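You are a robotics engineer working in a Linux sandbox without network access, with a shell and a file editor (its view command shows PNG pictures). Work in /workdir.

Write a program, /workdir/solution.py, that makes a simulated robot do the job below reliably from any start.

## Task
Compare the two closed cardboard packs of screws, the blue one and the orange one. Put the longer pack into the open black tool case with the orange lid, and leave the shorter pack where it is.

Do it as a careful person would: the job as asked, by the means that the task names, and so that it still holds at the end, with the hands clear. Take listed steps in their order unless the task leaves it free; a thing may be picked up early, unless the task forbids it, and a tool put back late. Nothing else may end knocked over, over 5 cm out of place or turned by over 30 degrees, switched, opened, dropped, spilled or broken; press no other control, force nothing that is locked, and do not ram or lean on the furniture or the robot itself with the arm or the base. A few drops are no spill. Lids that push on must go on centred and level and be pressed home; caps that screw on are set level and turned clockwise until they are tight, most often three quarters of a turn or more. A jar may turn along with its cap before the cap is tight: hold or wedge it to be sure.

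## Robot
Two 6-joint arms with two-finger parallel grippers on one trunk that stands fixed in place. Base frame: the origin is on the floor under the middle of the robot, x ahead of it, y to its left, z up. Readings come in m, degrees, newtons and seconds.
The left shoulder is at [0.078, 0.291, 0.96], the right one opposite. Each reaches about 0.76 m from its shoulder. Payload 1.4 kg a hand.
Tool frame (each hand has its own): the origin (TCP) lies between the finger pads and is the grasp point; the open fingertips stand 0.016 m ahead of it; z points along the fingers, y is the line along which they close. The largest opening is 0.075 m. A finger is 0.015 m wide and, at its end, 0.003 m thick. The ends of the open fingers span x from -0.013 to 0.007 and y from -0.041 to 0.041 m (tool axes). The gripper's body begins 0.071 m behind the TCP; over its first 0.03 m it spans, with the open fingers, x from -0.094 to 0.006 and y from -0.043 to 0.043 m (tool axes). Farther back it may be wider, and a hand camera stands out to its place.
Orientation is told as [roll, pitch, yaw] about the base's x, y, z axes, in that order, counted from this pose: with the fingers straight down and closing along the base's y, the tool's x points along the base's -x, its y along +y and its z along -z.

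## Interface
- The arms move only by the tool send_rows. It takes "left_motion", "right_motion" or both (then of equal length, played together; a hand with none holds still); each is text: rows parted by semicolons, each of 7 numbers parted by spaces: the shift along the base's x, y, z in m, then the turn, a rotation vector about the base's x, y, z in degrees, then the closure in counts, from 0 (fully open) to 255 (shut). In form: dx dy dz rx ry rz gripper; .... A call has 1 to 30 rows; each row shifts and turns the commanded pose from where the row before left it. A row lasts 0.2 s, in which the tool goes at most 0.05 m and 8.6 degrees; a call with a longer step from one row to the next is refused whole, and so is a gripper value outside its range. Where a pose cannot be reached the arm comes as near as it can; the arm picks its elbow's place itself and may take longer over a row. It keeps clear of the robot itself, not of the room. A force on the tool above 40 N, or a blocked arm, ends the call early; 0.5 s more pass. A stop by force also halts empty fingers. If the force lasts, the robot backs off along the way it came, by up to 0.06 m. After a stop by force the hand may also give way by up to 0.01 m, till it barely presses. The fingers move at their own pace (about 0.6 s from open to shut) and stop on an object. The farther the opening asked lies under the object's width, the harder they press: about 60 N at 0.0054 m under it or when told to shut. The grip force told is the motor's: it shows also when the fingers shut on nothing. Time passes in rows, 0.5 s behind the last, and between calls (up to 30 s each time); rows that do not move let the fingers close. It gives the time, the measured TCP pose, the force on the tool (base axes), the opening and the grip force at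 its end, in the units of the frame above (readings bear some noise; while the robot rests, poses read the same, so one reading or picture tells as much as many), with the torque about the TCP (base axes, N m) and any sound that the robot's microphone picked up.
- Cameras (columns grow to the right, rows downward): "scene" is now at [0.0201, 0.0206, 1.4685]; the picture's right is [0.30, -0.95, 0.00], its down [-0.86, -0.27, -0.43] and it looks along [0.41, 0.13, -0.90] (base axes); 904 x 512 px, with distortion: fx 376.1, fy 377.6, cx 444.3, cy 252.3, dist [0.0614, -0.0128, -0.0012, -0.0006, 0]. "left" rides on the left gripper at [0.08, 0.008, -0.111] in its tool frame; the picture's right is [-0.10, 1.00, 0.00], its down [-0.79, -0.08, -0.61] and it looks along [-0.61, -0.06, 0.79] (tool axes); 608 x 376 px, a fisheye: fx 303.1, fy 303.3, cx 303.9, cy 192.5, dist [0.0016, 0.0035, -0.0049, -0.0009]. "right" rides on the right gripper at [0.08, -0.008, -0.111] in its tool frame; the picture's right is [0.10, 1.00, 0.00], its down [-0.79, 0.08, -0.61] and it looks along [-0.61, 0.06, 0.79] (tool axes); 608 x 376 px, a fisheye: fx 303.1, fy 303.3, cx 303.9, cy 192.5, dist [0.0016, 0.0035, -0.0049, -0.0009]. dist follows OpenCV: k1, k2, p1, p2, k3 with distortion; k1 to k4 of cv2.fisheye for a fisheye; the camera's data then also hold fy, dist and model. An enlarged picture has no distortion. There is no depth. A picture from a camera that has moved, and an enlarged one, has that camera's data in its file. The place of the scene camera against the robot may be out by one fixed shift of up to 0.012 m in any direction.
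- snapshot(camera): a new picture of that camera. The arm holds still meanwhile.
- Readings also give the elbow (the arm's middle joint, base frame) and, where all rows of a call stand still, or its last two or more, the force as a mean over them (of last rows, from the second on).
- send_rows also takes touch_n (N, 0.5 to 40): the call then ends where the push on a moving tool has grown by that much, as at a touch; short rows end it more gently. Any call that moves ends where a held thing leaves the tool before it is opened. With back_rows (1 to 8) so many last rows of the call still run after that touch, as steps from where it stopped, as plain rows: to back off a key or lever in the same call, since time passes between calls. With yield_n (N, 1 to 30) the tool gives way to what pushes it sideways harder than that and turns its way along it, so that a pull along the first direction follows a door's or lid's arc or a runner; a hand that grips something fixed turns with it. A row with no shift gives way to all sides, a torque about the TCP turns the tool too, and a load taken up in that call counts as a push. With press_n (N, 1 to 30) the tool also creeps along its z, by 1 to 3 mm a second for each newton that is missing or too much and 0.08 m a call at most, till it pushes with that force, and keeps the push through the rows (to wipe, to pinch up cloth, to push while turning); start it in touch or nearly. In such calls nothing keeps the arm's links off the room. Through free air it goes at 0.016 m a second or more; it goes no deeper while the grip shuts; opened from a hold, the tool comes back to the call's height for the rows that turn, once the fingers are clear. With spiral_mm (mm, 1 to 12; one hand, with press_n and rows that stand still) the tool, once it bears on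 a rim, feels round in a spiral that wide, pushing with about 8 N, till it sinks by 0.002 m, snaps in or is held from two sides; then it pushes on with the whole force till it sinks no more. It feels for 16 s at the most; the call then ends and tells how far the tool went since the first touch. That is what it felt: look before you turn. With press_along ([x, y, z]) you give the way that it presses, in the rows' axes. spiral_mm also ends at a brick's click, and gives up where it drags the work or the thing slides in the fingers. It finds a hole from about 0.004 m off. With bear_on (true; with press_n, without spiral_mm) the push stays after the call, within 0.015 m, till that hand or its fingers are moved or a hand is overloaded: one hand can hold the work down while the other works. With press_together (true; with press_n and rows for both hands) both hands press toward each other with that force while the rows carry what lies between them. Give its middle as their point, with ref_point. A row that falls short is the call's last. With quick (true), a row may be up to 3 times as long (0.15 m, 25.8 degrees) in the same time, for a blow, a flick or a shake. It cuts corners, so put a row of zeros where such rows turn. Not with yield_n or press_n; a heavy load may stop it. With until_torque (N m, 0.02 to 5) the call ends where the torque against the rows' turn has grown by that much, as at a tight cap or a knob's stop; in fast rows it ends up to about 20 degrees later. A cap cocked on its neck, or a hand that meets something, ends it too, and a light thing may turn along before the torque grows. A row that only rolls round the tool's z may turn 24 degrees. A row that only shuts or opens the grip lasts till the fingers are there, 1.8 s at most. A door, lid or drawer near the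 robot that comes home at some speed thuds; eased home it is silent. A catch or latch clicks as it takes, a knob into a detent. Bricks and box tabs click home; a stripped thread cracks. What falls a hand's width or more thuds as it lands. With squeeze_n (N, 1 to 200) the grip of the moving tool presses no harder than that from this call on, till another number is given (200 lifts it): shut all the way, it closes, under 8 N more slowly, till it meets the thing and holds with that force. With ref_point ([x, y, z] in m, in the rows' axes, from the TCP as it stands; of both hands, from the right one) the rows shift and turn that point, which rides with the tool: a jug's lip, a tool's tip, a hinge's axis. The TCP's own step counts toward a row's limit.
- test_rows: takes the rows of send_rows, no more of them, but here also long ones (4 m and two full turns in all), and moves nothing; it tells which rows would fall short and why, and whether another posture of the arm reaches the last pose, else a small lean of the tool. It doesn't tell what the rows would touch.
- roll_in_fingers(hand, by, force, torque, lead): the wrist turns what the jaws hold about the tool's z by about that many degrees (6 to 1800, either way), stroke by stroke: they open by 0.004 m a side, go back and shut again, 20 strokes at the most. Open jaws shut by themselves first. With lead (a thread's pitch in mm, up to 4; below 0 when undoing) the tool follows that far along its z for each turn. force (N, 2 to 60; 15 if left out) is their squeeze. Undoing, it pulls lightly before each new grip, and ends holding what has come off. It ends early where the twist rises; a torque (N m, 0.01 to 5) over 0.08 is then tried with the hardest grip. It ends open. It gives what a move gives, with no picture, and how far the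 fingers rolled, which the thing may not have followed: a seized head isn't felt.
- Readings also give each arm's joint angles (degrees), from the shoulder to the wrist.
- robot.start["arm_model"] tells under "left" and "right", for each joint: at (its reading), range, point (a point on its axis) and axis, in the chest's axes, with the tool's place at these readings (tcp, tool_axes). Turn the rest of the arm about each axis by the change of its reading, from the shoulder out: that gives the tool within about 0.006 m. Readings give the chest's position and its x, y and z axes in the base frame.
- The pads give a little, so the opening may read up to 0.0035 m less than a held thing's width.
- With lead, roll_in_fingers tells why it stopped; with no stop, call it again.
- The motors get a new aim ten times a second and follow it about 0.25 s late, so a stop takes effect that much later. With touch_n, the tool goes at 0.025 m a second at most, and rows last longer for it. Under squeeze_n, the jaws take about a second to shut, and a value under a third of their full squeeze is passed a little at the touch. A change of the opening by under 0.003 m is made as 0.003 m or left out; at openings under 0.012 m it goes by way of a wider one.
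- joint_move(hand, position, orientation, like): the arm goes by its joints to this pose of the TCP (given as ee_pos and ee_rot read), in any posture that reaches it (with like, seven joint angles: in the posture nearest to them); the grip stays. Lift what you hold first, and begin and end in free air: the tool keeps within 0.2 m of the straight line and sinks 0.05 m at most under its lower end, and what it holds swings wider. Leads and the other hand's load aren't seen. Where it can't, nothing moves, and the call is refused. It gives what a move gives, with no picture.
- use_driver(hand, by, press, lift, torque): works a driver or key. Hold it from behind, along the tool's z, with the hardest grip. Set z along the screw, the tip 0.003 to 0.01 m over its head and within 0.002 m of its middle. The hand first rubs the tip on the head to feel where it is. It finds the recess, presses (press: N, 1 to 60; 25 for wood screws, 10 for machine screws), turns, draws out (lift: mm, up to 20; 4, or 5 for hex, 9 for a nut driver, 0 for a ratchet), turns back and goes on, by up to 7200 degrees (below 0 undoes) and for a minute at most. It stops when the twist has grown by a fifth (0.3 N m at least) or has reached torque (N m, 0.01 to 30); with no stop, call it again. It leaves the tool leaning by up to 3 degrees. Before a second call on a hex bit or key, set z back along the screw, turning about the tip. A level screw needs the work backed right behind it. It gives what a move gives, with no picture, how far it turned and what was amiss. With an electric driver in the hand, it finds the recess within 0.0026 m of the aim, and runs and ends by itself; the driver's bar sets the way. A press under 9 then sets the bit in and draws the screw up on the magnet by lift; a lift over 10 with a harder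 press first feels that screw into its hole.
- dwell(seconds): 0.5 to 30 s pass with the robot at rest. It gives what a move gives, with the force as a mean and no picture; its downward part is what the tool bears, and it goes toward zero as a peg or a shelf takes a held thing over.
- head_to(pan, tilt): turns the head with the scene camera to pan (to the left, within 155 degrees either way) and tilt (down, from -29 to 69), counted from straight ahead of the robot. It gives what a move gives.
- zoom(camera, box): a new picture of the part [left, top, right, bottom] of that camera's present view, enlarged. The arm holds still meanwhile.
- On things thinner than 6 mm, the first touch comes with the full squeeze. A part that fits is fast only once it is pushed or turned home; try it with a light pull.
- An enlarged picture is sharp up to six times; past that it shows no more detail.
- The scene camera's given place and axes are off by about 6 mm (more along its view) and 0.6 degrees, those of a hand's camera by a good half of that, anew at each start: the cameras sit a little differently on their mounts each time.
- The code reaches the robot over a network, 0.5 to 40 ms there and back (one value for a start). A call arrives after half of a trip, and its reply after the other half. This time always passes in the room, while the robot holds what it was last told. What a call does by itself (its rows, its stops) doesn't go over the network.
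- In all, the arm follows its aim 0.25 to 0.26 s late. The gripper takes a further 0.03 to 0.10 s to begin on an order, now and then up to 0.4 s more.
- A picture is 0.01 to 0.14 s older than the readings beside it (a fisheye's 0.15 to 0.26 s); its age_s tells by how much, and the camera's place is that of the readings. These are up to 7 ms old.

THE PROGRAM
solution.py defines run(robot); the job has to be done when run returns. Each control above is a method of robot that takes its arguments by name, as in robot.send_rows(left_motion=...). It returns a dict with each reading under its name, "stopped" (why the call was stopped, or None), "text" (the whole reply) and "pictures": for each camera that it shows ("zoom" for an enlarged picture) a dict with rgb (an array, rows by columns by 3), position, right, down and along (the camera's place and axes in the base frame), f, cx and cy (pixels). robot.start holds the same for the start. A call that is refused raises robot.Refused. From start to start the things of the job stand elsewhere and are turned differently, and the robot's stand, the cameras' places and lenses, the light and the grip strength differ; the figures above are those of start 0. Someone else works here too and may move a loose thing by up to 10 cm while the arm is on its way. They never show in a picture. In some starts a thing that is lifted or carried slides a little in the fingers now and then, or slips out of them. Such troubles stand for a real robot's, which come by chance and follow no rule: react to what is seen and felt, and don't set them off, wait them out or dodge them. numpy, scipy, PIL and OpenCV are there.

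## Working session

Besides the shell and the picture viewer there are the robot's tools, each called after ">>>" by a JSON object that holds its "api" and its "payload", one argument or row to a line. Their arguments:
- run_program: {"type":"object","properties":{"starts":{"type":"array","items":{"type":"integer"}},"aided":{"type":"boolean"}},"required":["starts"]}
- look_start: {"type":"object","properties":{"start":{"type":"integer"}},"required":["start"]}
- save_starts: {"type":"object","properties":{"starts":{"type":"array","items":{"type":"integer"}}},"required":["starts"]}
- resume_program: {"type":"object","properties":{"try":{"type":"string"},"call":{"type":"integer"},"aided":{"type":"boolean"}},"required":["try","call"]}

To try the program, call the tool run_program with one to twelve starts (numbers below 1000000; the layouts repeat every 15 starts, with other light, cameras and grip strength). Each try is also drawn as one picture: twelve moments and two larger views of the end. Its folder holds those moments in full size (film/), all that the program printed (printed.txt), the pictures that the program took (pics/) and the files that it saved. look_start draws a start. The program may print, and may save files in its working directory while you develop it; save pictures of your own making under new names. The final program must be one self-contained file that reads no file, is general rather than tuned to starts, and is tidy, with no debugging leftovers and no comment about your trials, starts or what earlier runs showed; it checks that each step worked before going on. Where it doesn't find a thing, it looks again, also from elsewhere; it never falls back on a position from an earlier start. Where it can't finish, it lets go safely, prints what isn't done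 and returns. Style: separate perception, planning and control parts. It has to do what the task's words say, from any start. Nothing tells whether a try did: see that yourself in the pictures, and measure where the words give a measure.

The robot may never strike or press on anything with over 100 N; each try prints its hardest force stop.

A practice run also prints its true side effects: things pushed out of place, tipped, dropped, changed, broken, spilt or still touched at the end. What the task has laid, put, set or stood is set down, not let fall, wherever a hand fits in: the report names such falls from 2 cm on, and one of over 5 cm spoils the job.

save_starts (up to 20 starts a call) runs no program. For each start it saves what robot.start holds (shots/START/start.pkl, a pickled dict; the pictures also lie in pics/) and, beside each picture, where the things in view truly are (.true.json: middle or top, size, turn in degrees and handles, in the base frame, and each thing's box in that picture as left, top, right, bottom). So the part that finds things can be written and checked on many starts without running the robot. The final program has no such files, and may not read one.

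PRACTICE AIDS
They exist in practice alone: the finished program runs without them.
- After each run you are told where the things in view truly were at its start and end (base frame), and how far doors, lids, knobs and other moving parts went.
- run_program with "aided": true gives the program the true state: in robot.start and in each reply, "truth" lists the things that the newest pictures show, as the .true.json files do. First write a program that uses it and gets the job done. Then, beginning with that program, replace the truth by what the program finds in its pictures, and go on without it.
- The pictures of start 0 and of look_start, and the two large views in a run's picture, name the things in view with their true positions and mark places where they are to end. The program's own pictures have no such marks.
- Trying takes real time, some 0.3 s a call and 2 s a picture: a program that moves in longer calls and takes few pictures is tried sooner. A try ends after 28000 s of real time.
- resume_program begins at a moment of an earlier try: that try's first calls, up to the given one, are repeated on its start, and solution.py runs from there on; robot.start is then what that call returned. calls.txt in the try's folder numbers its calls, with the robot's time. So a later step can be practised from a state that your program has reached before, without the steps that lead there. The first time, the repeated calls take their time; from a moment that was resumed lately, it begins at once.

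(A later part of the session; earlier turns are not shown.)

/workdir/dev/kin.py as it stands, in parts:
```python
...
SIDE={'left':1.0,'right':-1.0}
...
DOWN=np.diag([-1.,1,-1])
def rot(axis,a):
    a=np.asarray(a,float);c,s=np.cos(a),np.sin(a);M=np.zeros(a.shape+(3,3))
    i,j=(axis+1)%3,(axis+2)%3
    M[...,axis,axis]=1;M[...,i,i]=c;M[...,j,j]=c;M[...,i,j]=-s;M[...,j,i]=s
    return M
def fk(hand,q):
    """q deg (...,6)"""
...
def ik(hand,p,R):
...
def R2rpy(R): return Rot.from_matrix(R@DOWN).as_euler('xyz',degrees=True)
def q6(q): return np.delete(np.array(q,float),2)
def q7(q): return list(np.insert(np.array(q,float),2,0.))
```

View /tmp/a.png

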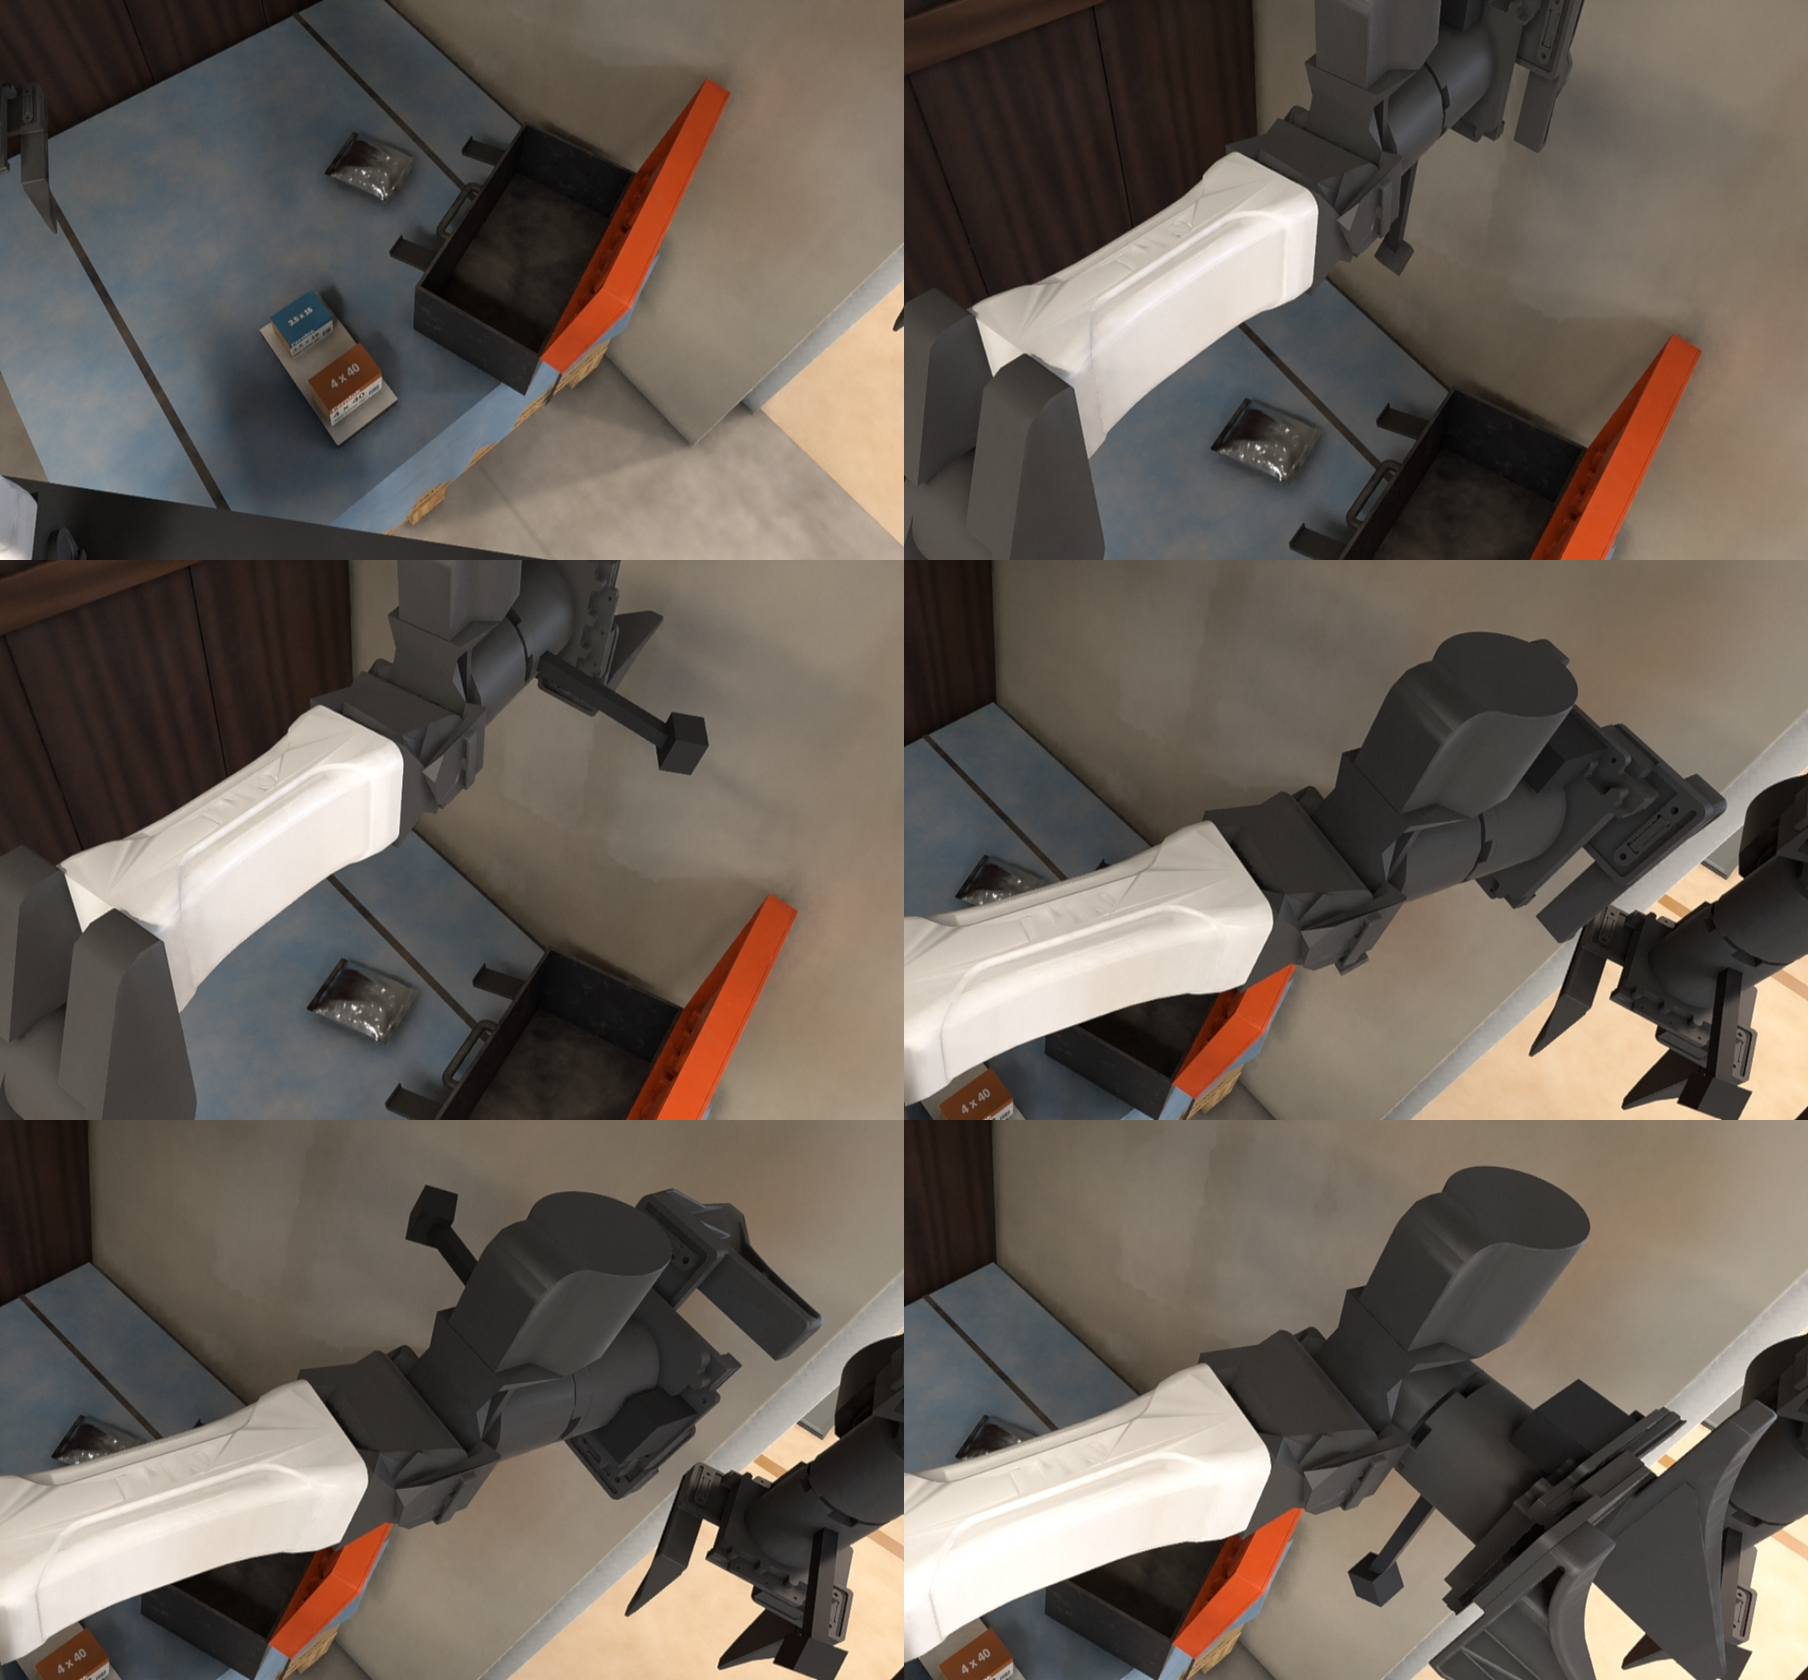

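```bash
cd /workdir; cat > dev/explore2.py <<'E'
LOG=[]
def call(robot,name,**k):
    r=getattr(robot,name)(**k);LOG.append((name,k,r));return r
def go(robot,h,q):
    p,R=fk(h,q)['tool']
    r=call(robot,'joint_move',hand=h,position=[float(x) for x in p],orientation=[float(x) for x in R2rpy(R)],like=[float(x) for x in q7(q)])
    return r
def poses():
    cam=np.array([0.03,0.0,1.477]);out=[]
    for c,zhint in (([0.40,-0.10,1.05],[0.35,-1,0]),):
        c=np.array(c);d=c-cam;d/=np.linalg.norm(d)
        z=np.array(zhint,float);z-=d*(z@d);z/=np.linalg.norm(z);w=np.cross(z,d)
        for x in (d,w,-w):
            R=np.c_[x,np.cross(z,x),z]
            q,m=ik('left',c-R@np.array([-0.03,0,-0.1]),R);out.append((q,m))
    return out
def run(robot):
    try:
        up=';'.join(['0 0 0.03 0 0 0 0']*3)
        r=call(robot,'send_rows',left_motion=up,right_motion=up)
        go(robot,'left',[-25,15,90,70,90,0]);go(robot,'right',[-50,0,100,70,90,0])
        r=call(robot,'head_to',pan=-10,tilt=50)
        for q,m in poses():
            go(robot,'left',q)
            call(robot,'dwell',seconds=0.5)
            call(robot,'snapshot',camera='scene')
            p=fk('left',q)['yaw'][0];c=LOG[-1][2]['pictures']['scene'];d=p-c['position']
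            u=c['cx']+c['f']*(d@c['right'])/(d@c['along']);v=c['cy']+c['f']*(d@c['down'])/(d@c['along'])
            call(robot,'zoom',camera='scene',box=[int(max(u-230,0)),int(max(v-130,0)),int(u+170),int(v+110)])
        go(robot,'left',[-25,15,90,70,90,0])
    finally:
        pickle.dump(LOG,open('log.pkl','wb'))
E
cat dev/kin.py dev/explore2.py > solution.py; python3 -c "
from solution import *
for q,m in poses(): print(q.round(0),m)"
```

```text
[ 46.  41.  99. -72.  54. -25.] 0.1348179871465381
[  47.   44.   98.  -74.   54. -115.] 0.133679729934862
[ 44.  44.  94. -71.  52.  66.] 0.12203530301244214
```

>>> {"api": "run_program", "payload": {
  "starts": [0],
  "aided": true
}}

```text
start 0: the program crashed; ended at 5 s after 5 calls; force stops 0; side effects: none; picture: runs/004_start0/film.png
truly, at the start (base frame, m): screw box middle [0.449, 0.152, 0.497], turned -45.0 degrees; open tool case middle [0.727, -0.104, 0.515], turned 155.0 degrees; open tool case lid middle [0.657, -0.27, 0.686], turned to 100.0 degrees (shut 0.0, open 100.0); screw box middle [0.541, 0.244, 0.493], turned -45.0 degrees; raw-edged shelf middle [0.491, 0.195, 0.459], turned 45.0 degrees; open tool case right catch middle [0.665, 0.068, 0.54], turned to 100.0 degrees (shut 0.0, open 100.0)
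truly, at the end (base frame, m): screw box middle [0.449, 0.152, 0.497], turned -45.0 degrees; open tool case middle [0.727, -0.104, 0.515], turned 155.0 degrees
truly, parts that move: open tool case lid turns from 0 (shut) to 100 (open) degrees: 100 at the start, 100 to 100 on the way, 100 at the end; open tool case right catch turns from 0 (shut) to 100 (open) degrees: 100 at the start, 100 to 100 on the way, 100 at the end
Traceback (most recent call last):
  File "solution.py", line 57, in run
    go(robot,'left',q)
    ~~^^^^^^^^^^^^^^^^
  File "solution.py", line 39, in go
    r=call(robot,'joint_move',hand=h,position=[float(x) for x in p],orientation=[float(x) for x in R2rpy(R)],like=[float(x) for x in q7(q)])
  File "solution.py", line 36, in call
    r=getattr(robot,name)(**k);LOG.append((name,k,r));return r
Refused: it found no way there; nothing moved
```

```bash
cd /workdir; python3 - <<'E'
s=open('dev/explore2.py').read()
s=s.replace("def poses():","""CUR={}
def path(robot,h,q,grip=0):
    q0=CUR[h];n=int(np.abs(np.array(q)-q0).max()/4)+2
    P,R=fk(h,np.linspace(q0,q,n))['tool']
    rows=[' '.join('%.5f'%x for x in [*(P[i+1]-P[i]),*Rot.from_matrix(R[i+1]@R[i].T).as_rotvec(degrees=True)])+' %d'%grip for i in range(n-1)]
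    for i in range(0,len(rows),30):
        r=call(robot,'send_rows',**{h+'_motion':';'.join(rows[i:i+30])})
    CUR[h]=np.array(q,float);print('cmd',np.round(q,1),r[h+'_joint angles'],r['stopped'],r['text'].split('time_s')[0],r['time_s'])
def poses():""")
s=s.replace("[0.40,-0.10,1.05],[0.35,-1,0]","[0.45,-0.05,1.05],[0.5,-1,0]")
s=s.replace("            go(robot,'left',q)\n","            path(robot,'left',q)\n").replace("        r=call(robot,'head_to'","        CUR['left']=np.array([-25,15,90,70,90,0.])\n        r=call(robot,'head_to'")
s=s.replace("        go(robot,'left',[-25,15,90,70,90,0])\n    fin","    fin")
open('dev/explore2.py','w').write(s)
E
sed -i 's|max()/4)|max()/3)|' dev/explore2.py; cat dev/kin.py dev/explore2.py > solution.py
```

```text
(no output)
```

>>> {"api": "run_program", "payload": {
  "starts": [0],
  "aided": true
}}

```text
start 0: the program ran to its end; ended at 41 s after 20 calls; force stops 0; side effects: none; picture: runs/005_start0/film.png
truly, at the start (base frame, m): screw box middle [0.449, 0.152, 0.497], turned -45.0 degrees; open tool case middle [0.727, -0.104, 0.515], turned 155.0 degrees; open tool case lid middle [0.657, -0.27, 0.686], turned to 100.0 degrees (shut 0.0, open 100.0); screw box middle [0.541, 0.244, 0.493], turned -45.0 degrees; raw-edged shelf middle [0.491, 0.195, 0.459], turned 45.0 degrees; open tool case right catch middle [0.665, 0.068, 0.54], turned to 100.0 degrees (shut 0.0, open 100.0)
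truly, at the end (base frame, m): screw box middle [0.449, 0.152, 0.497], turned -45.0 degrees; open tool case middle [0.727, -0.104, 0.515], turned 155.0 degrees; open tool case lid middle [0.657, -0.27, 0.686], turned to 100.0 degrees (shut 0.0, open 100.0)
truly, parts that move: open tool case lid turns from 0 (shut) to 100 (open) degrees: 100 at the start, 100 to 100 on the way, 100 at the end; open tool case right catch turns from 0 (shut) to 100 (open) degrees: 100 at the start, 100 to 100 on the way, 100 at the end
cmd [ 38.   40.9  98.6 -71.8  51.7 -27.6] [37.7, 40.3, 0.0, 98.1, -71.5, 52.0, -27.2] None  16.1
cmd [  38.5   44.    98.   -74.2   52.3 -117.9] [38.5, 43.4, 0.0, 98.4, -74.1, 52.4, -116.5] None  24.7
cmd [ 36.2  43.6  94.1 -70.6  50.1  63.2] [36.4, 43.5, 0.0, 94.6, -70.7, 50.2, 62.8] None  39.8
```

```bash
cd /workdir; cat > dev/camlib.py <<'E'
import numpy as np,cv2
def proj(c,P):
    d=np.asarray(P,float)-c['position'];x,y,z=d@c['right'],d@c['down'],d@c['along']
    m=c.get('model');k=c.get('dist')
    if m=='fisheye':
        r=np.hypot(x,y)+1e-12;t=np.arctan2(r,z);td=t*(1+k[0]*t**2+k[1]*t**4+k[2]*t**6+k[3]*t**8);a,b=x*td/r,y*td/r
    else:
        a,b=x/z,y/z
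        if m:
            r2=a*a+b*b;g=1+k[0]*r2+k[1]*r2**2+k[4]*r2**3
            a,b=a*g+2*k[2]*a*b+k[3]*(r2+2*a*a),b*g+k[2]*(r2+2*b*b)+2*k[3]*a*b
    return np.stack([c['cx']+c['f']*a,c['cy']+c.get('fy',c['f'])*b],-1)
def line(im,c,a,b,col,w=1,s=1):
    uv=proj(c,np.linspace(a,b,12));uv=(uv+.5)*s-.5
    cv2.polylines(im,[np.round(uv*16).astype(np.int32)],False,col,w,cv2.LINE_AA,4)
def box(im,c,o,R,lo,hi,col,s=1):
    V=np.array([[x,y,z] for x in (lo[0],hi[0]) for y in (lo[1],hi[1]) for z in (lo[2],hi[2])])@R.T+o
    for i in range(8):
        for b in (1,2,4):
            if not i&b: line(im,c,V[i],V[i|b],col,1,s)
E
cat > /tmp/t.py <<'E'
import sys;sys.path.insert(0,'/workdir/dev')
from kin import *
from camlib import *
L=pickle.load(open('/workdir/runs/005_start0/log.pkl','rb'))
out=[]
Z=[r for n,k,r in L if n=='zoom']
print(list(Z[0].keys()))
last=None
for n,k,r in L:
    if 'left_joint angles' in r: last=r
    if n!='zoom': continue
    c=r['pictures']['zoom'];F=fk('left',q6(last['left_joint angles']));p,R=F['tool']
    # rectify on the plane through the roll axis
    i=len(out);ax=1 if i==0 else 0
    zz,ww=np.meshgrid(np.arange(-0.40,0.04,0.0004),np.arange(-0.13,0.13,0.0004))
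    P=np.zeros(zz.shape+(3,));P[...,2]=zz
    if ax==1: P[...,1]=ww;P[...,0]=-0.044
    else: P[...,0]=ww-0.02
    uv=proj(c,P@R.T+p).astype(np.float32)
    im=cv2.remap(c['rgb'][...,::-1].copy(),uv[...,0],uv[...,1],cv2.INTER_CUBIC)
    im=(255*(im/255)**0.65).astype(np.uint8)
    for z in np.arange(-0.4,0.04,0.02):
        u=int(round((z+0.4)/0.0004));cv2.line(im,(u,0),(u,im.shape[0]),(0,255,255),1);cv2.putText(im,'%d'%round(z*1000),(u+1,12),0,0.4,(0,0,255))
    for w in np.arange(-0.12,0.13,0.02):
        v=int(round((w+0.13)/0.0004));cv2.line(im,(0,v),(im.shape[1],v),(0,255,255),1);cv2.putText(im,'%d'%round((w-(0.02 if ax==0 else 0))*1000),(2,v-2),0,0.4,(0,0,255))
    print((c['position']-p)@R)
    out.append(im)
cv2.imwrite('/tmp/a.png',np.vstack(out))
E
python3 /tmp/t.py
```

```text
['stopped', 'text', '2.17 times; it has an f, cx and cy of its own', 'truth', 'pictures']
[-0.62573392  0.00399279 -0.07808985]
[-0.03596558  0.59736996 -0.07934742]
[-0.04541627 -0.59945873 -0.07964431]
```

View /tmp/a.png

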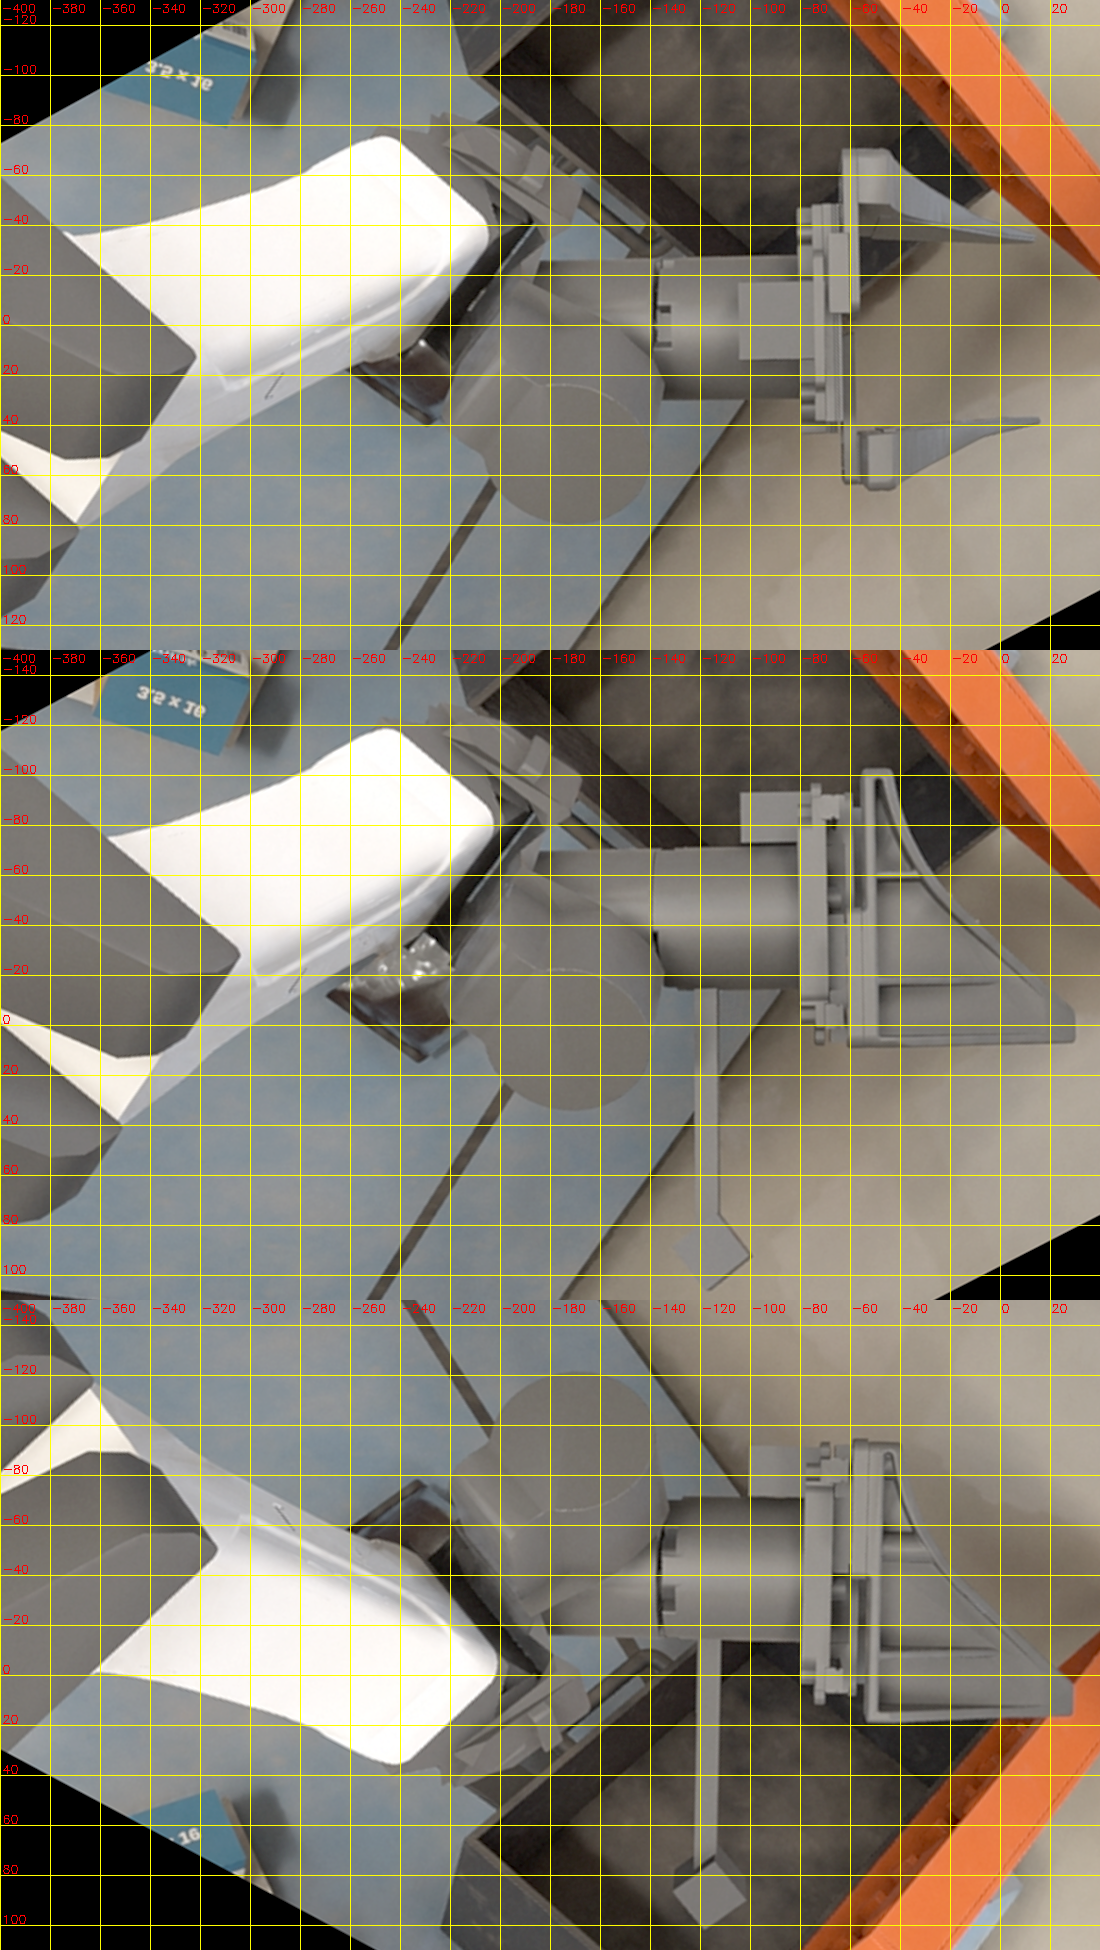

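```bash
cd /workdir; cat > dev/truth.py <<'E'
import json,numpy as np
def things(s):
    seen={}
    for c in ('scene','left','right'):
        for t in json.load(open(f'/workdir/shots/{s%15}/pics/000_{c}.true.json'))['things']:
            seen[(t['name'],tuple(t['centre']))]=t
    return list(seen.values())
def layout(s):
    T=things(s);c=[t for t in T if t['name']=='open tool case'][0]
    y=np.radians(c['yaw']);back=np.array([-np.sin(y),np.cos(y),0])
    o=np.array(c['centre'])+0.024*back;o[2]=0.45
    p=np.array([t for t in T if t['name']=='screw box' and t['size'][0]>0.09][0]['centre'])
    return dict(case=o,yaw=y,orange=p,blue=p+[0.092,0.092,-0.004],board=p+[0.0424,0.0424,-0.038])
E
cat > dev/feas.py <<'E'
import sys;sys.path.insert(0,'/workdir/dev')
from kin import *
from truth import layout
from scipy.optimize import differential_evolution as de
def spheres(g=0.075):
    T=[]
    for s in (1,-1):
        h=g/2
        T+=[(-0.001,s*(h+0.001),0.010,0.007),(-0.008,s*(h+0.003),-0.008,0.012),(-0.006,s*(h+0.007),-0.03,0.013),(-0.035,s*(h+0.007),-0.028,0.012)]
        T+=[(x,s*(h+0.016),-0.054,0.014) for x in (-0.005,-0.031,-0.057,-0.083)]
    T+=[(x,y,-0.073,0.014) for x in (-0.005,-0.031,-0.057,-0.083) for y in (-0.031,0,0.031)]
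    T+=[(-0.044,0,z,0.031) for z in (-0.105,-0.135,-0.165)]+[(-0.083,0,-0.095,0.017)]
    T+=[(x,0.004,-0.12,0.011) for x in (0.0,0.02,0.04,0.06)]+[(0.087,0.0,-0.12,0.024)]
    W=[(0,y,0,0.033) for y in (-0.012,0.012)]+[(-0.025,0,0.04,0.034),(-0.055,0,0.074,0.034),(-0.08,0,0.074,0.034)]
    F=[(-0.06,0,z,0.036) for z in np.linspace(0.06,0.21,6)]+[(0,0,0,0.055)]
    U=[(0,0,z,0.05) for z in (0.1,0.16,0.21)]
    return dict(tool=np.array(T),wrist=np.array(W),fore=np.array(F),upper=np.array(U))
SP=spheres()
def cloud(hand,q):
    F=fk(hand,q);C=[];r=[]
    for k,S in SP.items():
        o,R=F[k];C.append(o[...,None,:]+S[:,:3]@np.swapaxes(R,-1,-2));r.append(S[:,3])
    return np.concatenate(C,-2),np.concatenate(r)
def sdf(P,b):
    o,R,h=b;d=np.abs((P-o)@R)-h
    return np.linalg.norm(np.maximum(d,0),axis=-1)+np.minimum(d.max(-1),0)
def case_boxes(o,yaw):
    R=rot(2,yaw);B=[]
    for c,h in (((0.197,0,0.065),(0.003,0.11,0.065)),((-0.197,0,0.065),(0.003,0.11,0.065)),((0,0.107,0.065),(0.2,0.003,0.065)),((0,-0.107,0.065),(0.2,0.003,0.065))):
        B.append((o+R@c,R,np.array(h)))
    L=R@rot(0,-np.radians(100));B.append((o+R@[0,0.11,0.131]+L@[0,-0.11,0.027],L,np.array([0.2,0.11,0.027])))
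    return B
LO=np.array([-148,-88,2,-88,2,-118.]);HI=np.array([173,118,175,88,178,118.])
H=np.array([0.0505,0.03,0.029])
CORN=np.array([[a,b,c] for a in (-1,1) for b in (-1,1) for c in (-1,1)])*H
def evalp(x,hand,lay,drop,full=False):
    u,v,psi,t,gx,rx,ry=x
    Rc=rot(2,lay['yaw']);Rp=rot(2,psi)@rot(1,ry)@rot(0,rx)
    K=CORN@np.swapaxes(Rp,-1,-2)
    c=lay['case']+np.stack([u,v,0.008+drop-K[...,2].min(-1)],-1)@Rc.T
    R=Rp@rot(1,-t)@DOWN
    p=c+np.einsum('nij,nj->ni',Rp,np.stack([gx,0*gx,0*gx+0.010],-1))
    q,m=ik(hand,p,R);C,r=cloud(hand,q)
    cl=np.min([(sdf(C,b)-r).min(-1) for b in case_boxes(lay['case'],lay['yaw'])],0)
    loc=(K+c[:,None]-lay['case'])@Rc
    pc=(np.array([0.194,0.104])-np.abs(loc[...,:2])).min((-1,-2))
    jm=np.minimum(q-LO,HI-q).min(-1)
    sc=np.minimum.reduce([cl,pc,(m-0.002)*3,(jm-2)*0.005])
    if full: return cl,pc,m,q,p
    return -sc
if __name__=='__main__':
  for s in range(15):
    lay=layout(s)
    for hand in SIDE:
        out=''
        for name,tl,drop in (('level',1e-6,0),('tilt30',0.52,0),('lvl+2cm',1e-6,0.02)):
            r=de(evalp,[(-0.17,0.17),(-0.08,0.08),(-np.pi,np.pi),(-0.9,0.9),(-0.02,0.02),(-tl,tl),(-tl,tl)],args=(hand,lay,drop),vectorized=True,updating='deferred',popsize=30,maxiter=120,polish=False,seed=0,strategy='rand1bin')
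            x=r.x;cl,pc,m,q,p=evalp(x[:,None],hand,lay,drop,True)
            out+=' | %s %4.0f t%3.0f roll%4.0f'%(name,-r.fun*1000,np.degrees(x[3]),q[0,5])
            if name=='tilt30': out+=' rx%3.0f ry%3.0f'%tuple(np.degrees(x[5:]))
        print(s,hand[0],out,flush=True)
E
time python3 dev/feas.py
```

```text
0 l  | level   -9 t 51 roll   4 | tilt30  -10 t 37 roll -49 rx 27 ry-14 | lvl+2cm   -8 t 45 roll   1
0 r  | level    3 t 36 roll  28 | tilt30   14 t  5 roll  51 rx 21 ry-29 | lvl+2cm   10 t 37 roll  26
1 l  | level   17 t 15 roll  -3 | tilt30   24 t 38 roll  -7 rx 24 ry 15 | lvl+2cm   29 t 17 roll  -4
1 r  | level   -4 t 49 roll  45 | tilt30    2 t 30 roll  69 rx 19 ry-20 | lvl+2cm    1 t 51 roll  47
2 l  | level    7 t 32 roll -18 | tilt30   17 t  5 roll -32 rx 19 ry-29 | lvl+2cm   16 t 35 roll -20
2 r  | level   -7 t 46 roll  -7 | tilt30    5 t 32 roll -27 rx-19 ry-24 | lvl+2cm    4 t 51 roll  -8
3 l  | level    2 t 44 roll -22 | tilt30   12 t 11 roll -23 rx 13 ry-28 | lvl+2cm   10 t 47 roll -23
3 r  | level  -10 t 51 roll  -2 | tilt30   -4 t 32 roll  -7 rx -5 ry-20 | lvl+2cm   -5 t 50 roll  -2
4 l  | level    6 t 34 roll -29 | tilt30   16 t  9 roll -43 rx 24 ry-16 | lvl+2cm   13 t 35 roll -26
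4 r  | level -163 t 51 roll  -1 | tilt30  -94 t 38 roll  30 rx 26 ry-22 | lvl+2cm -141 t 50 roll  -7
5 l  | level    8 t 32 roll -24 | tilt30   16 t  5 roll -38 rx 18 ry-29 | lvl+2cm   16 t 34 roll -24
5 r  | level  -27 t 49 roll  -3 | tilt30  -22 t 27 roll -18 rx-21 ry-30 | lvl+2cm  -17 t 50 roll  -3
6 l  | level   11 t 22 roll -24 | tilt30   21 t -6 roll -39 rx 21 ry-29 | lvl+2cm   22 t 26 roll -25
6 r  | level   -9 t 52 roll  -3 | tilt30   -9 t 40 roll  44 rx 29 ry-21 | lvl+2cm   -8 t 46 roll   5
7 l  | level   36 t 37 roll -25 | tilt30   39 t 34 roll -25 rx-11 ry-26 | lvl+2cm   36 t 18 roll -28
7 r  | level  -38 t-35 roll 124 | tilt30  -25 t 40 roll  -9 rx-27 ry  3 | lvl+2cm  -28 t 51 roll -35
8 l  | level -119 t 51 roll  -2 | tilt30  -60 t 42 roll  33 rx-27 ry-18 | lvl+2cm  -89 t 51 roll   1
8 r  | level    6 t 34 roll -32 | tilt30   17 t -3 roll -49 rx-26 ry-30 | lvl+2cm   13 t 35 roll -29
9 l  | level   27 t 51 roll  11 | tilt30   35 t 25 roll   0 rx  7 ry-29 | lvl+2cm   31 t 14 roll -10
9 r  | level  -10 t 50 roll -17 | tilt30   -7 t 39 roll -16 rx-11 ry-16 | lvl+2cm   -8 t 48 roll -13
10 l  | level   36 t 50 roll  -8 | tilt30   38 t 41 roll -13 rx-10 ry-21 | lvl+2cm   36 t 46 roll  -9
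10 r  | level    8 t 32 roll  -9 | tilt30   16 t  5 roll -18 rx-10 ry-30 | lvl+2cm   16 t 34 roll -10
11 l  | level   23 t 49 roll   5 | tilt30   28 t 32 roll -28 rx 25 ry-21 | lvl+2cm   32 t 15 roll -21
11 r  | level   -8 t 47 roll  -5 | tilt30    6 t 25 roll  -8 rx -5 ry-29 | lvl+2cm    4 t 51 roll  -6
12 l  | level   36 t 43 roll -23 | tilt30   39 t  3 roll -19 rx 13 ry-29 | lvl+2cm   36 t 40 roll -24
12 r  | level  -39 t 51 roll  28 | tilt30  -18 t 47 roll  -6 rx-24 ry-13 | lvl+2cm  -39 t 51 roll  28
13 l  | level    9 t 26 roll -26 | tilt30   21 t 41 roll -40 rx 25 ry 15 | lvl+2cm   20 t 30 roll -27
13 r  | level  -27 t 51 roll  23 | tilt30  -24 t 40 roll -10 rx-24 ry-11 | lvl+2cm  -25 t 51 roll  25
14 l  | level   36 t 40 roll -21 | tilt30   39 t -4 roll -14 rx 17 ry-25 | lvl+2cm   36 t 49 roll -17
14 r  | level    1 t 43 roll   0 | tilt30   11 t 21 roll -17 rx-23 ry-29 | lvl+2cm   11 t 45 roll  -0
real	1m15.614s
user	1m10.989s
sys	0m2.854s
```

```bash
cd /workdir; cat > dev/explore3.py <<'E'
def go(robot,h,q):
    p,R=fk(h,q)['tool']
    return robot.joint_move(hand=h,position=[float(x) for x in p],orientation=[float(x) for x in R2rpy(R)],like=[float(x) for x in q7(q)])
def rows(h,Q):
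    P,R=fk(h,Q)['tool']
    return ';'.join(' '.join('%.5f'%x for x in [*(P[i+1]-P[i]),*Rot.from_matrix(R[i+1]@R[i].T).as_rotvec(degrees=True)])+' 0' for i in range(len(Q)-1))
def run(robot):
    up=';'.join(['0 0 0.03 0 0 0 0']*3)
    robot.send_rows(left_motion=up,right_motion=up)
    park=np.array([-25,15,90,70,90,0.])
    go(robot,'left',park);go(robot,'right',park)
    for az in (0,30,45,60,70):
        Q=np.vstack([np.linspace(park,[az,90,35,25,90,0],9),np.linspace([az,92,35,25,90,0],[az,118,35,0,90,0],14)])
        r=robot.test_rows(left_motion=rows('left',Q));print('az',az,r['text'][:420])
    Q=np.vstack([np.linspace(park,[30,100,35,25,90,0],9),np.linspace([30,100,34,25,90,0],[30,110,14,25,90,0],11)])
    r=robot.test_rows(left_motion=rows('left',Q));print('stretch',r['text'][:420],[k for k in r])
E
cat dev/kin.py dev/explore3.py > solution.py
```

```text
(no output)
```

>>> {"api": "run_program", "payload": {
  "starts": [0],
  "aided": true
}}

```text
start 0: the program ran to its end; ended at 4 s after 9 calls; force stops 0; side effects: none; picture: runs/006_start0/film.png
truly, at the start (base frame, m): screw box middle [0.449, 0.152, 0.497], turned -45.0 degrees; open tool case middle [0.727, -0.104, 0.515], turned 155.0 degrees; open tool case lid middle [0.657, -0.27, 0.686], turned to 100.0 degrees (shut 0.0, open 100.0); screw box middle [0.541, 0.244, 0.493], turned -45.0 degrees; raw-edged shelf middle [0.491, 0.195, 0.459], turned 45.0 degrees; open tool case right catch middle [0.665, 0.068, 0.54], turned to 100.0 degrees (shut 0.0, open 100.0)
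truly, at the end (base frame, m): screw box middle [0.449, 0.152, 0.497], turned -45.0 degrees; open tool case middle [0.727, -0.104, 0.515], turned 155.0 degrees; open tool case lid middle [0.657, -0.27, 0.686], turned to 100.0 degrees (shut 0.0, open 100.0)
truly, parts that move: open tool case lid turns from 0 (shut) to 100 (open) degrees: 100 at the start, 100 to 100 on the way, 100 at the end; open tool case right catch turns from 0 (shut) to 100 (open) degrees: 100 at the start, 100 to 100 on the way, 100 at the end
az 0 every row is in reach
az 30 every row is in reach
az 45 every row is in reach
az 60 left hand would fall short: row 16, 17, 18, 19, 20, 21, 22 (row 16: the arm would meet the robot's body; short by 0.007 m and 0.0 degrees; no clear posture reaches the last pose from here)
az 70 left hand would fall short: row 15, 16, 17, 18, 19, 20, 21, 22 (row 15: the arm would meet the robot's body; short by 0.016 m and 0.0 degrees; no clear posture reaches the last pose from here)
stretch every row is in reach ['stopped', 'text', 'every row is in reach', 'truth', 'pictures']
```

```bash
cd /workdir; cat > dev/explore4.py <<'E'
LOG=[]
class Rec:
    def __init__(s,robot): s.r=robot;s.start=robot.start;s.Refused=robot.Refused;s.last=robot.start
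    def __getattr__(s,n):
        def f(tag=None,**k):
            r=getattr(s.r,n)(**k)
            if 'left_ee_pos' in r: s.last=r
            LOG.append((n,dict(k,tag=tag),r));return r
        return f
def clear(hand,Q,obs):
    C,r=cloud(hand,Q)
    return np.min([(sdf(C,b)-r).min(-1) for b in obs],0)
def route(hand,a,b,obs,rng=np.random.default_rng(0)):
    best=None
    need=min(0.04,clear(hand,np.array([a,b]),obs).min()*0.8)
    for i in range(600):
        if i==0: W=[a,b]
        else:
            lift=rng.uniform(0,40);f=np.sort(rng.uniform(0,1,2))
            W=[a]+[np.clip(a+(b-a)*x+np.array([0,-1,0.5,0.4,0,0])*lift*rng.uniform(0.3,1)+rng.normal(0,4,6)*[1,1,2,1,0,0],LO+3,HI-3) for x in f]+[b]
        Q=np.vstack([np.linspace(W[j],W[j+1],15) for j in range(len(W)-1)])
        c=np.linalg.norm(np.diff(fk(hand,Q)['tool'][0],axis=0),axis=1).sum()+30*max(0,need-clear(hand,Q,obs).min())
        if best is None or c<best[0]: best=(c,W)
        if i==0 and clear(hand,Q,obs).min()>=need: break
    return best[1]
CUR={}
def follow(robot,h,W,grip=0,step=1.0,**k):
    Q=[W[0]]
    for a,b in zip(W,W[1:]):
        D=np.linspace(a,b,20);P,R=fk(h,D)['tool']
        n=int(max(np.linalg.norm(np.diff(P,axis=0),axis=1).max()*19/0.04,np.degrees(Rot.from_matrix(R[1:]@np.swapaxes(R[:-1],1,2)).magnitude()).max()*19/8)/step)+1
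        Q+=list(np.linspace(a,b,n+1)[1:])
    P,R=fk(h,np.array(Q))['tool'];n=len(Q)
    rows=[' '.join('%.5f'%x for x in [*(P[i+1]-P[i]),*Rot.from_matrix(R[i+1]@R[i].T).as_rotvec(degrees=True)])+' %d'%grip for i in range(n-1)]
    rows+=['0 0 0 0 0 0 %d'%grip]*2
    for i in range(0,len(rows),30):
        r=robot.send_rows(**{h+'_motion':';'.join(rows[i:i+30])},**k)
        if r['stopped']: print('STOP',r['stopped'])
    CUR[h]=np.array(W[-1],float)
    return r
def go(robot,h,q):
    p,R=fk(h,q)['tool'];CUR[h]=np.array(q,float)
    return robot.joint_move(hand=h,position=[float(x) for x in p],orientation=[float(x) for x in R2rpy(R)],like=[float(x) for x in q7(q)])
def zoom_at(robot,c,p,half,tag):
    u,v=proj(c,p);h=half*c['f']/np.linalg.norm(p-c['position'])
    return robot.zoom(tag=tag,camera='scene',box=[int(u-h*1.766),int(v-h),int(u+h*1.766),int(v+h)])
def okq(q,m): return m>0.003 and (q>LO+2).all() and (q<HI-2).all()
def run(robot):
    robot=Rec(robot)
    try:
        up=';'.join(['0 0 0.03 0 0 0 0']*3)
        robot.send_rows(left_motion=up,right_motion=up)
        park=np.array([-25,15,90,70,90,0.])
        go(robot,'left',park);go(robot,'right',park)
        robot.head_to(pan=10,tilt=58)
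        r=robot.snapshot(tag='scene',camera='scene');c=r['pictures']['scene']
        T=r['truth']['things'] if isinstance(r['truth'],dict) else r['truth']
        cs=[t for t in T if t['name']=='open tool case'][0];y=np.radians(cs['yaw'])
        o=np.array(cs['centre'])+0.024*np.array([-np.sin(y),np.cos(y),0]);o[2]=0.45
        T+=robot.start['truth']['things'] if isinstance(robot.start['truth'],dict) else robot.start['truth']
        pk=np.array([t for t in T if t['name']=='screw box' and t['size'][0]>0.09][0]['centre'])
        zoom_at(robot,c,o+[0,0,0.15],0.33,'zcase');zoom_at(robot,c,pk+[0.045,0.045,0],0.14,'zpack')
        obs=case_boxes(o,y)+[(np.array([0.5,0.2,0.35]),np.eye(3),np.array([1,1,0.1])),(pk+[0.046,0.046,0],rot(2,np.pi/4),np.array([0.1,0.05,0.03]))]
        def view(h,p,R,tag):
            q,m=ik(h,p,R)
            if not okq(q,m) or clear(h,q,obs)<0.018: return False
            follow(robot,h,route(h,CUR[h],q,obs));robot.snapshot(tag=tag,camera=h);return True
        for t,d in ((0,0.2),(0,0.12),(15,0.09),(35,0.15),(35,0.09)):
            R=rot(2,-np.pi/4)@rot(1,-np.radians(t))@DOWN
            view('left',pk+[0,0,0.01]-R[:,2]*d,R,'pack%d_%d'%(t,d*100))
        for h in ('left','right'):
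            base=np.array([0.06,0.3*SIDE[h],0]);a=np.arctan2(*(o-base)[1::-1]);e=np.array([np.cos(a),np.sin(a),0])
            if h=='right': follow(robot,'left',route('left',CUR['left'],park,obs))
            for back,z,t in ((0.12,0.80,0),(0.2,0.72,10),(0.08,0.68,15),(0.05,0.64,33)):
                for extra in (0,0.04,0.08,0.12):
                    if view(h,o*[1,1,0]-e*(back+extra)+[0,0,z],rot(2,a)@rot(1,-np.radians(t))@DOWN,'case%d'%t): break
    finally:
        pickle.dump(LOG,open('log.pkl','wb'))
E
(cat dev/kin.py dev/camlib.py; sed -n '/^def spheres/,/^H=/p' dev/feas.py; cat dev/explore4.py) > solution.py; python3 -c "import solution"
```

```text
(no output)
```

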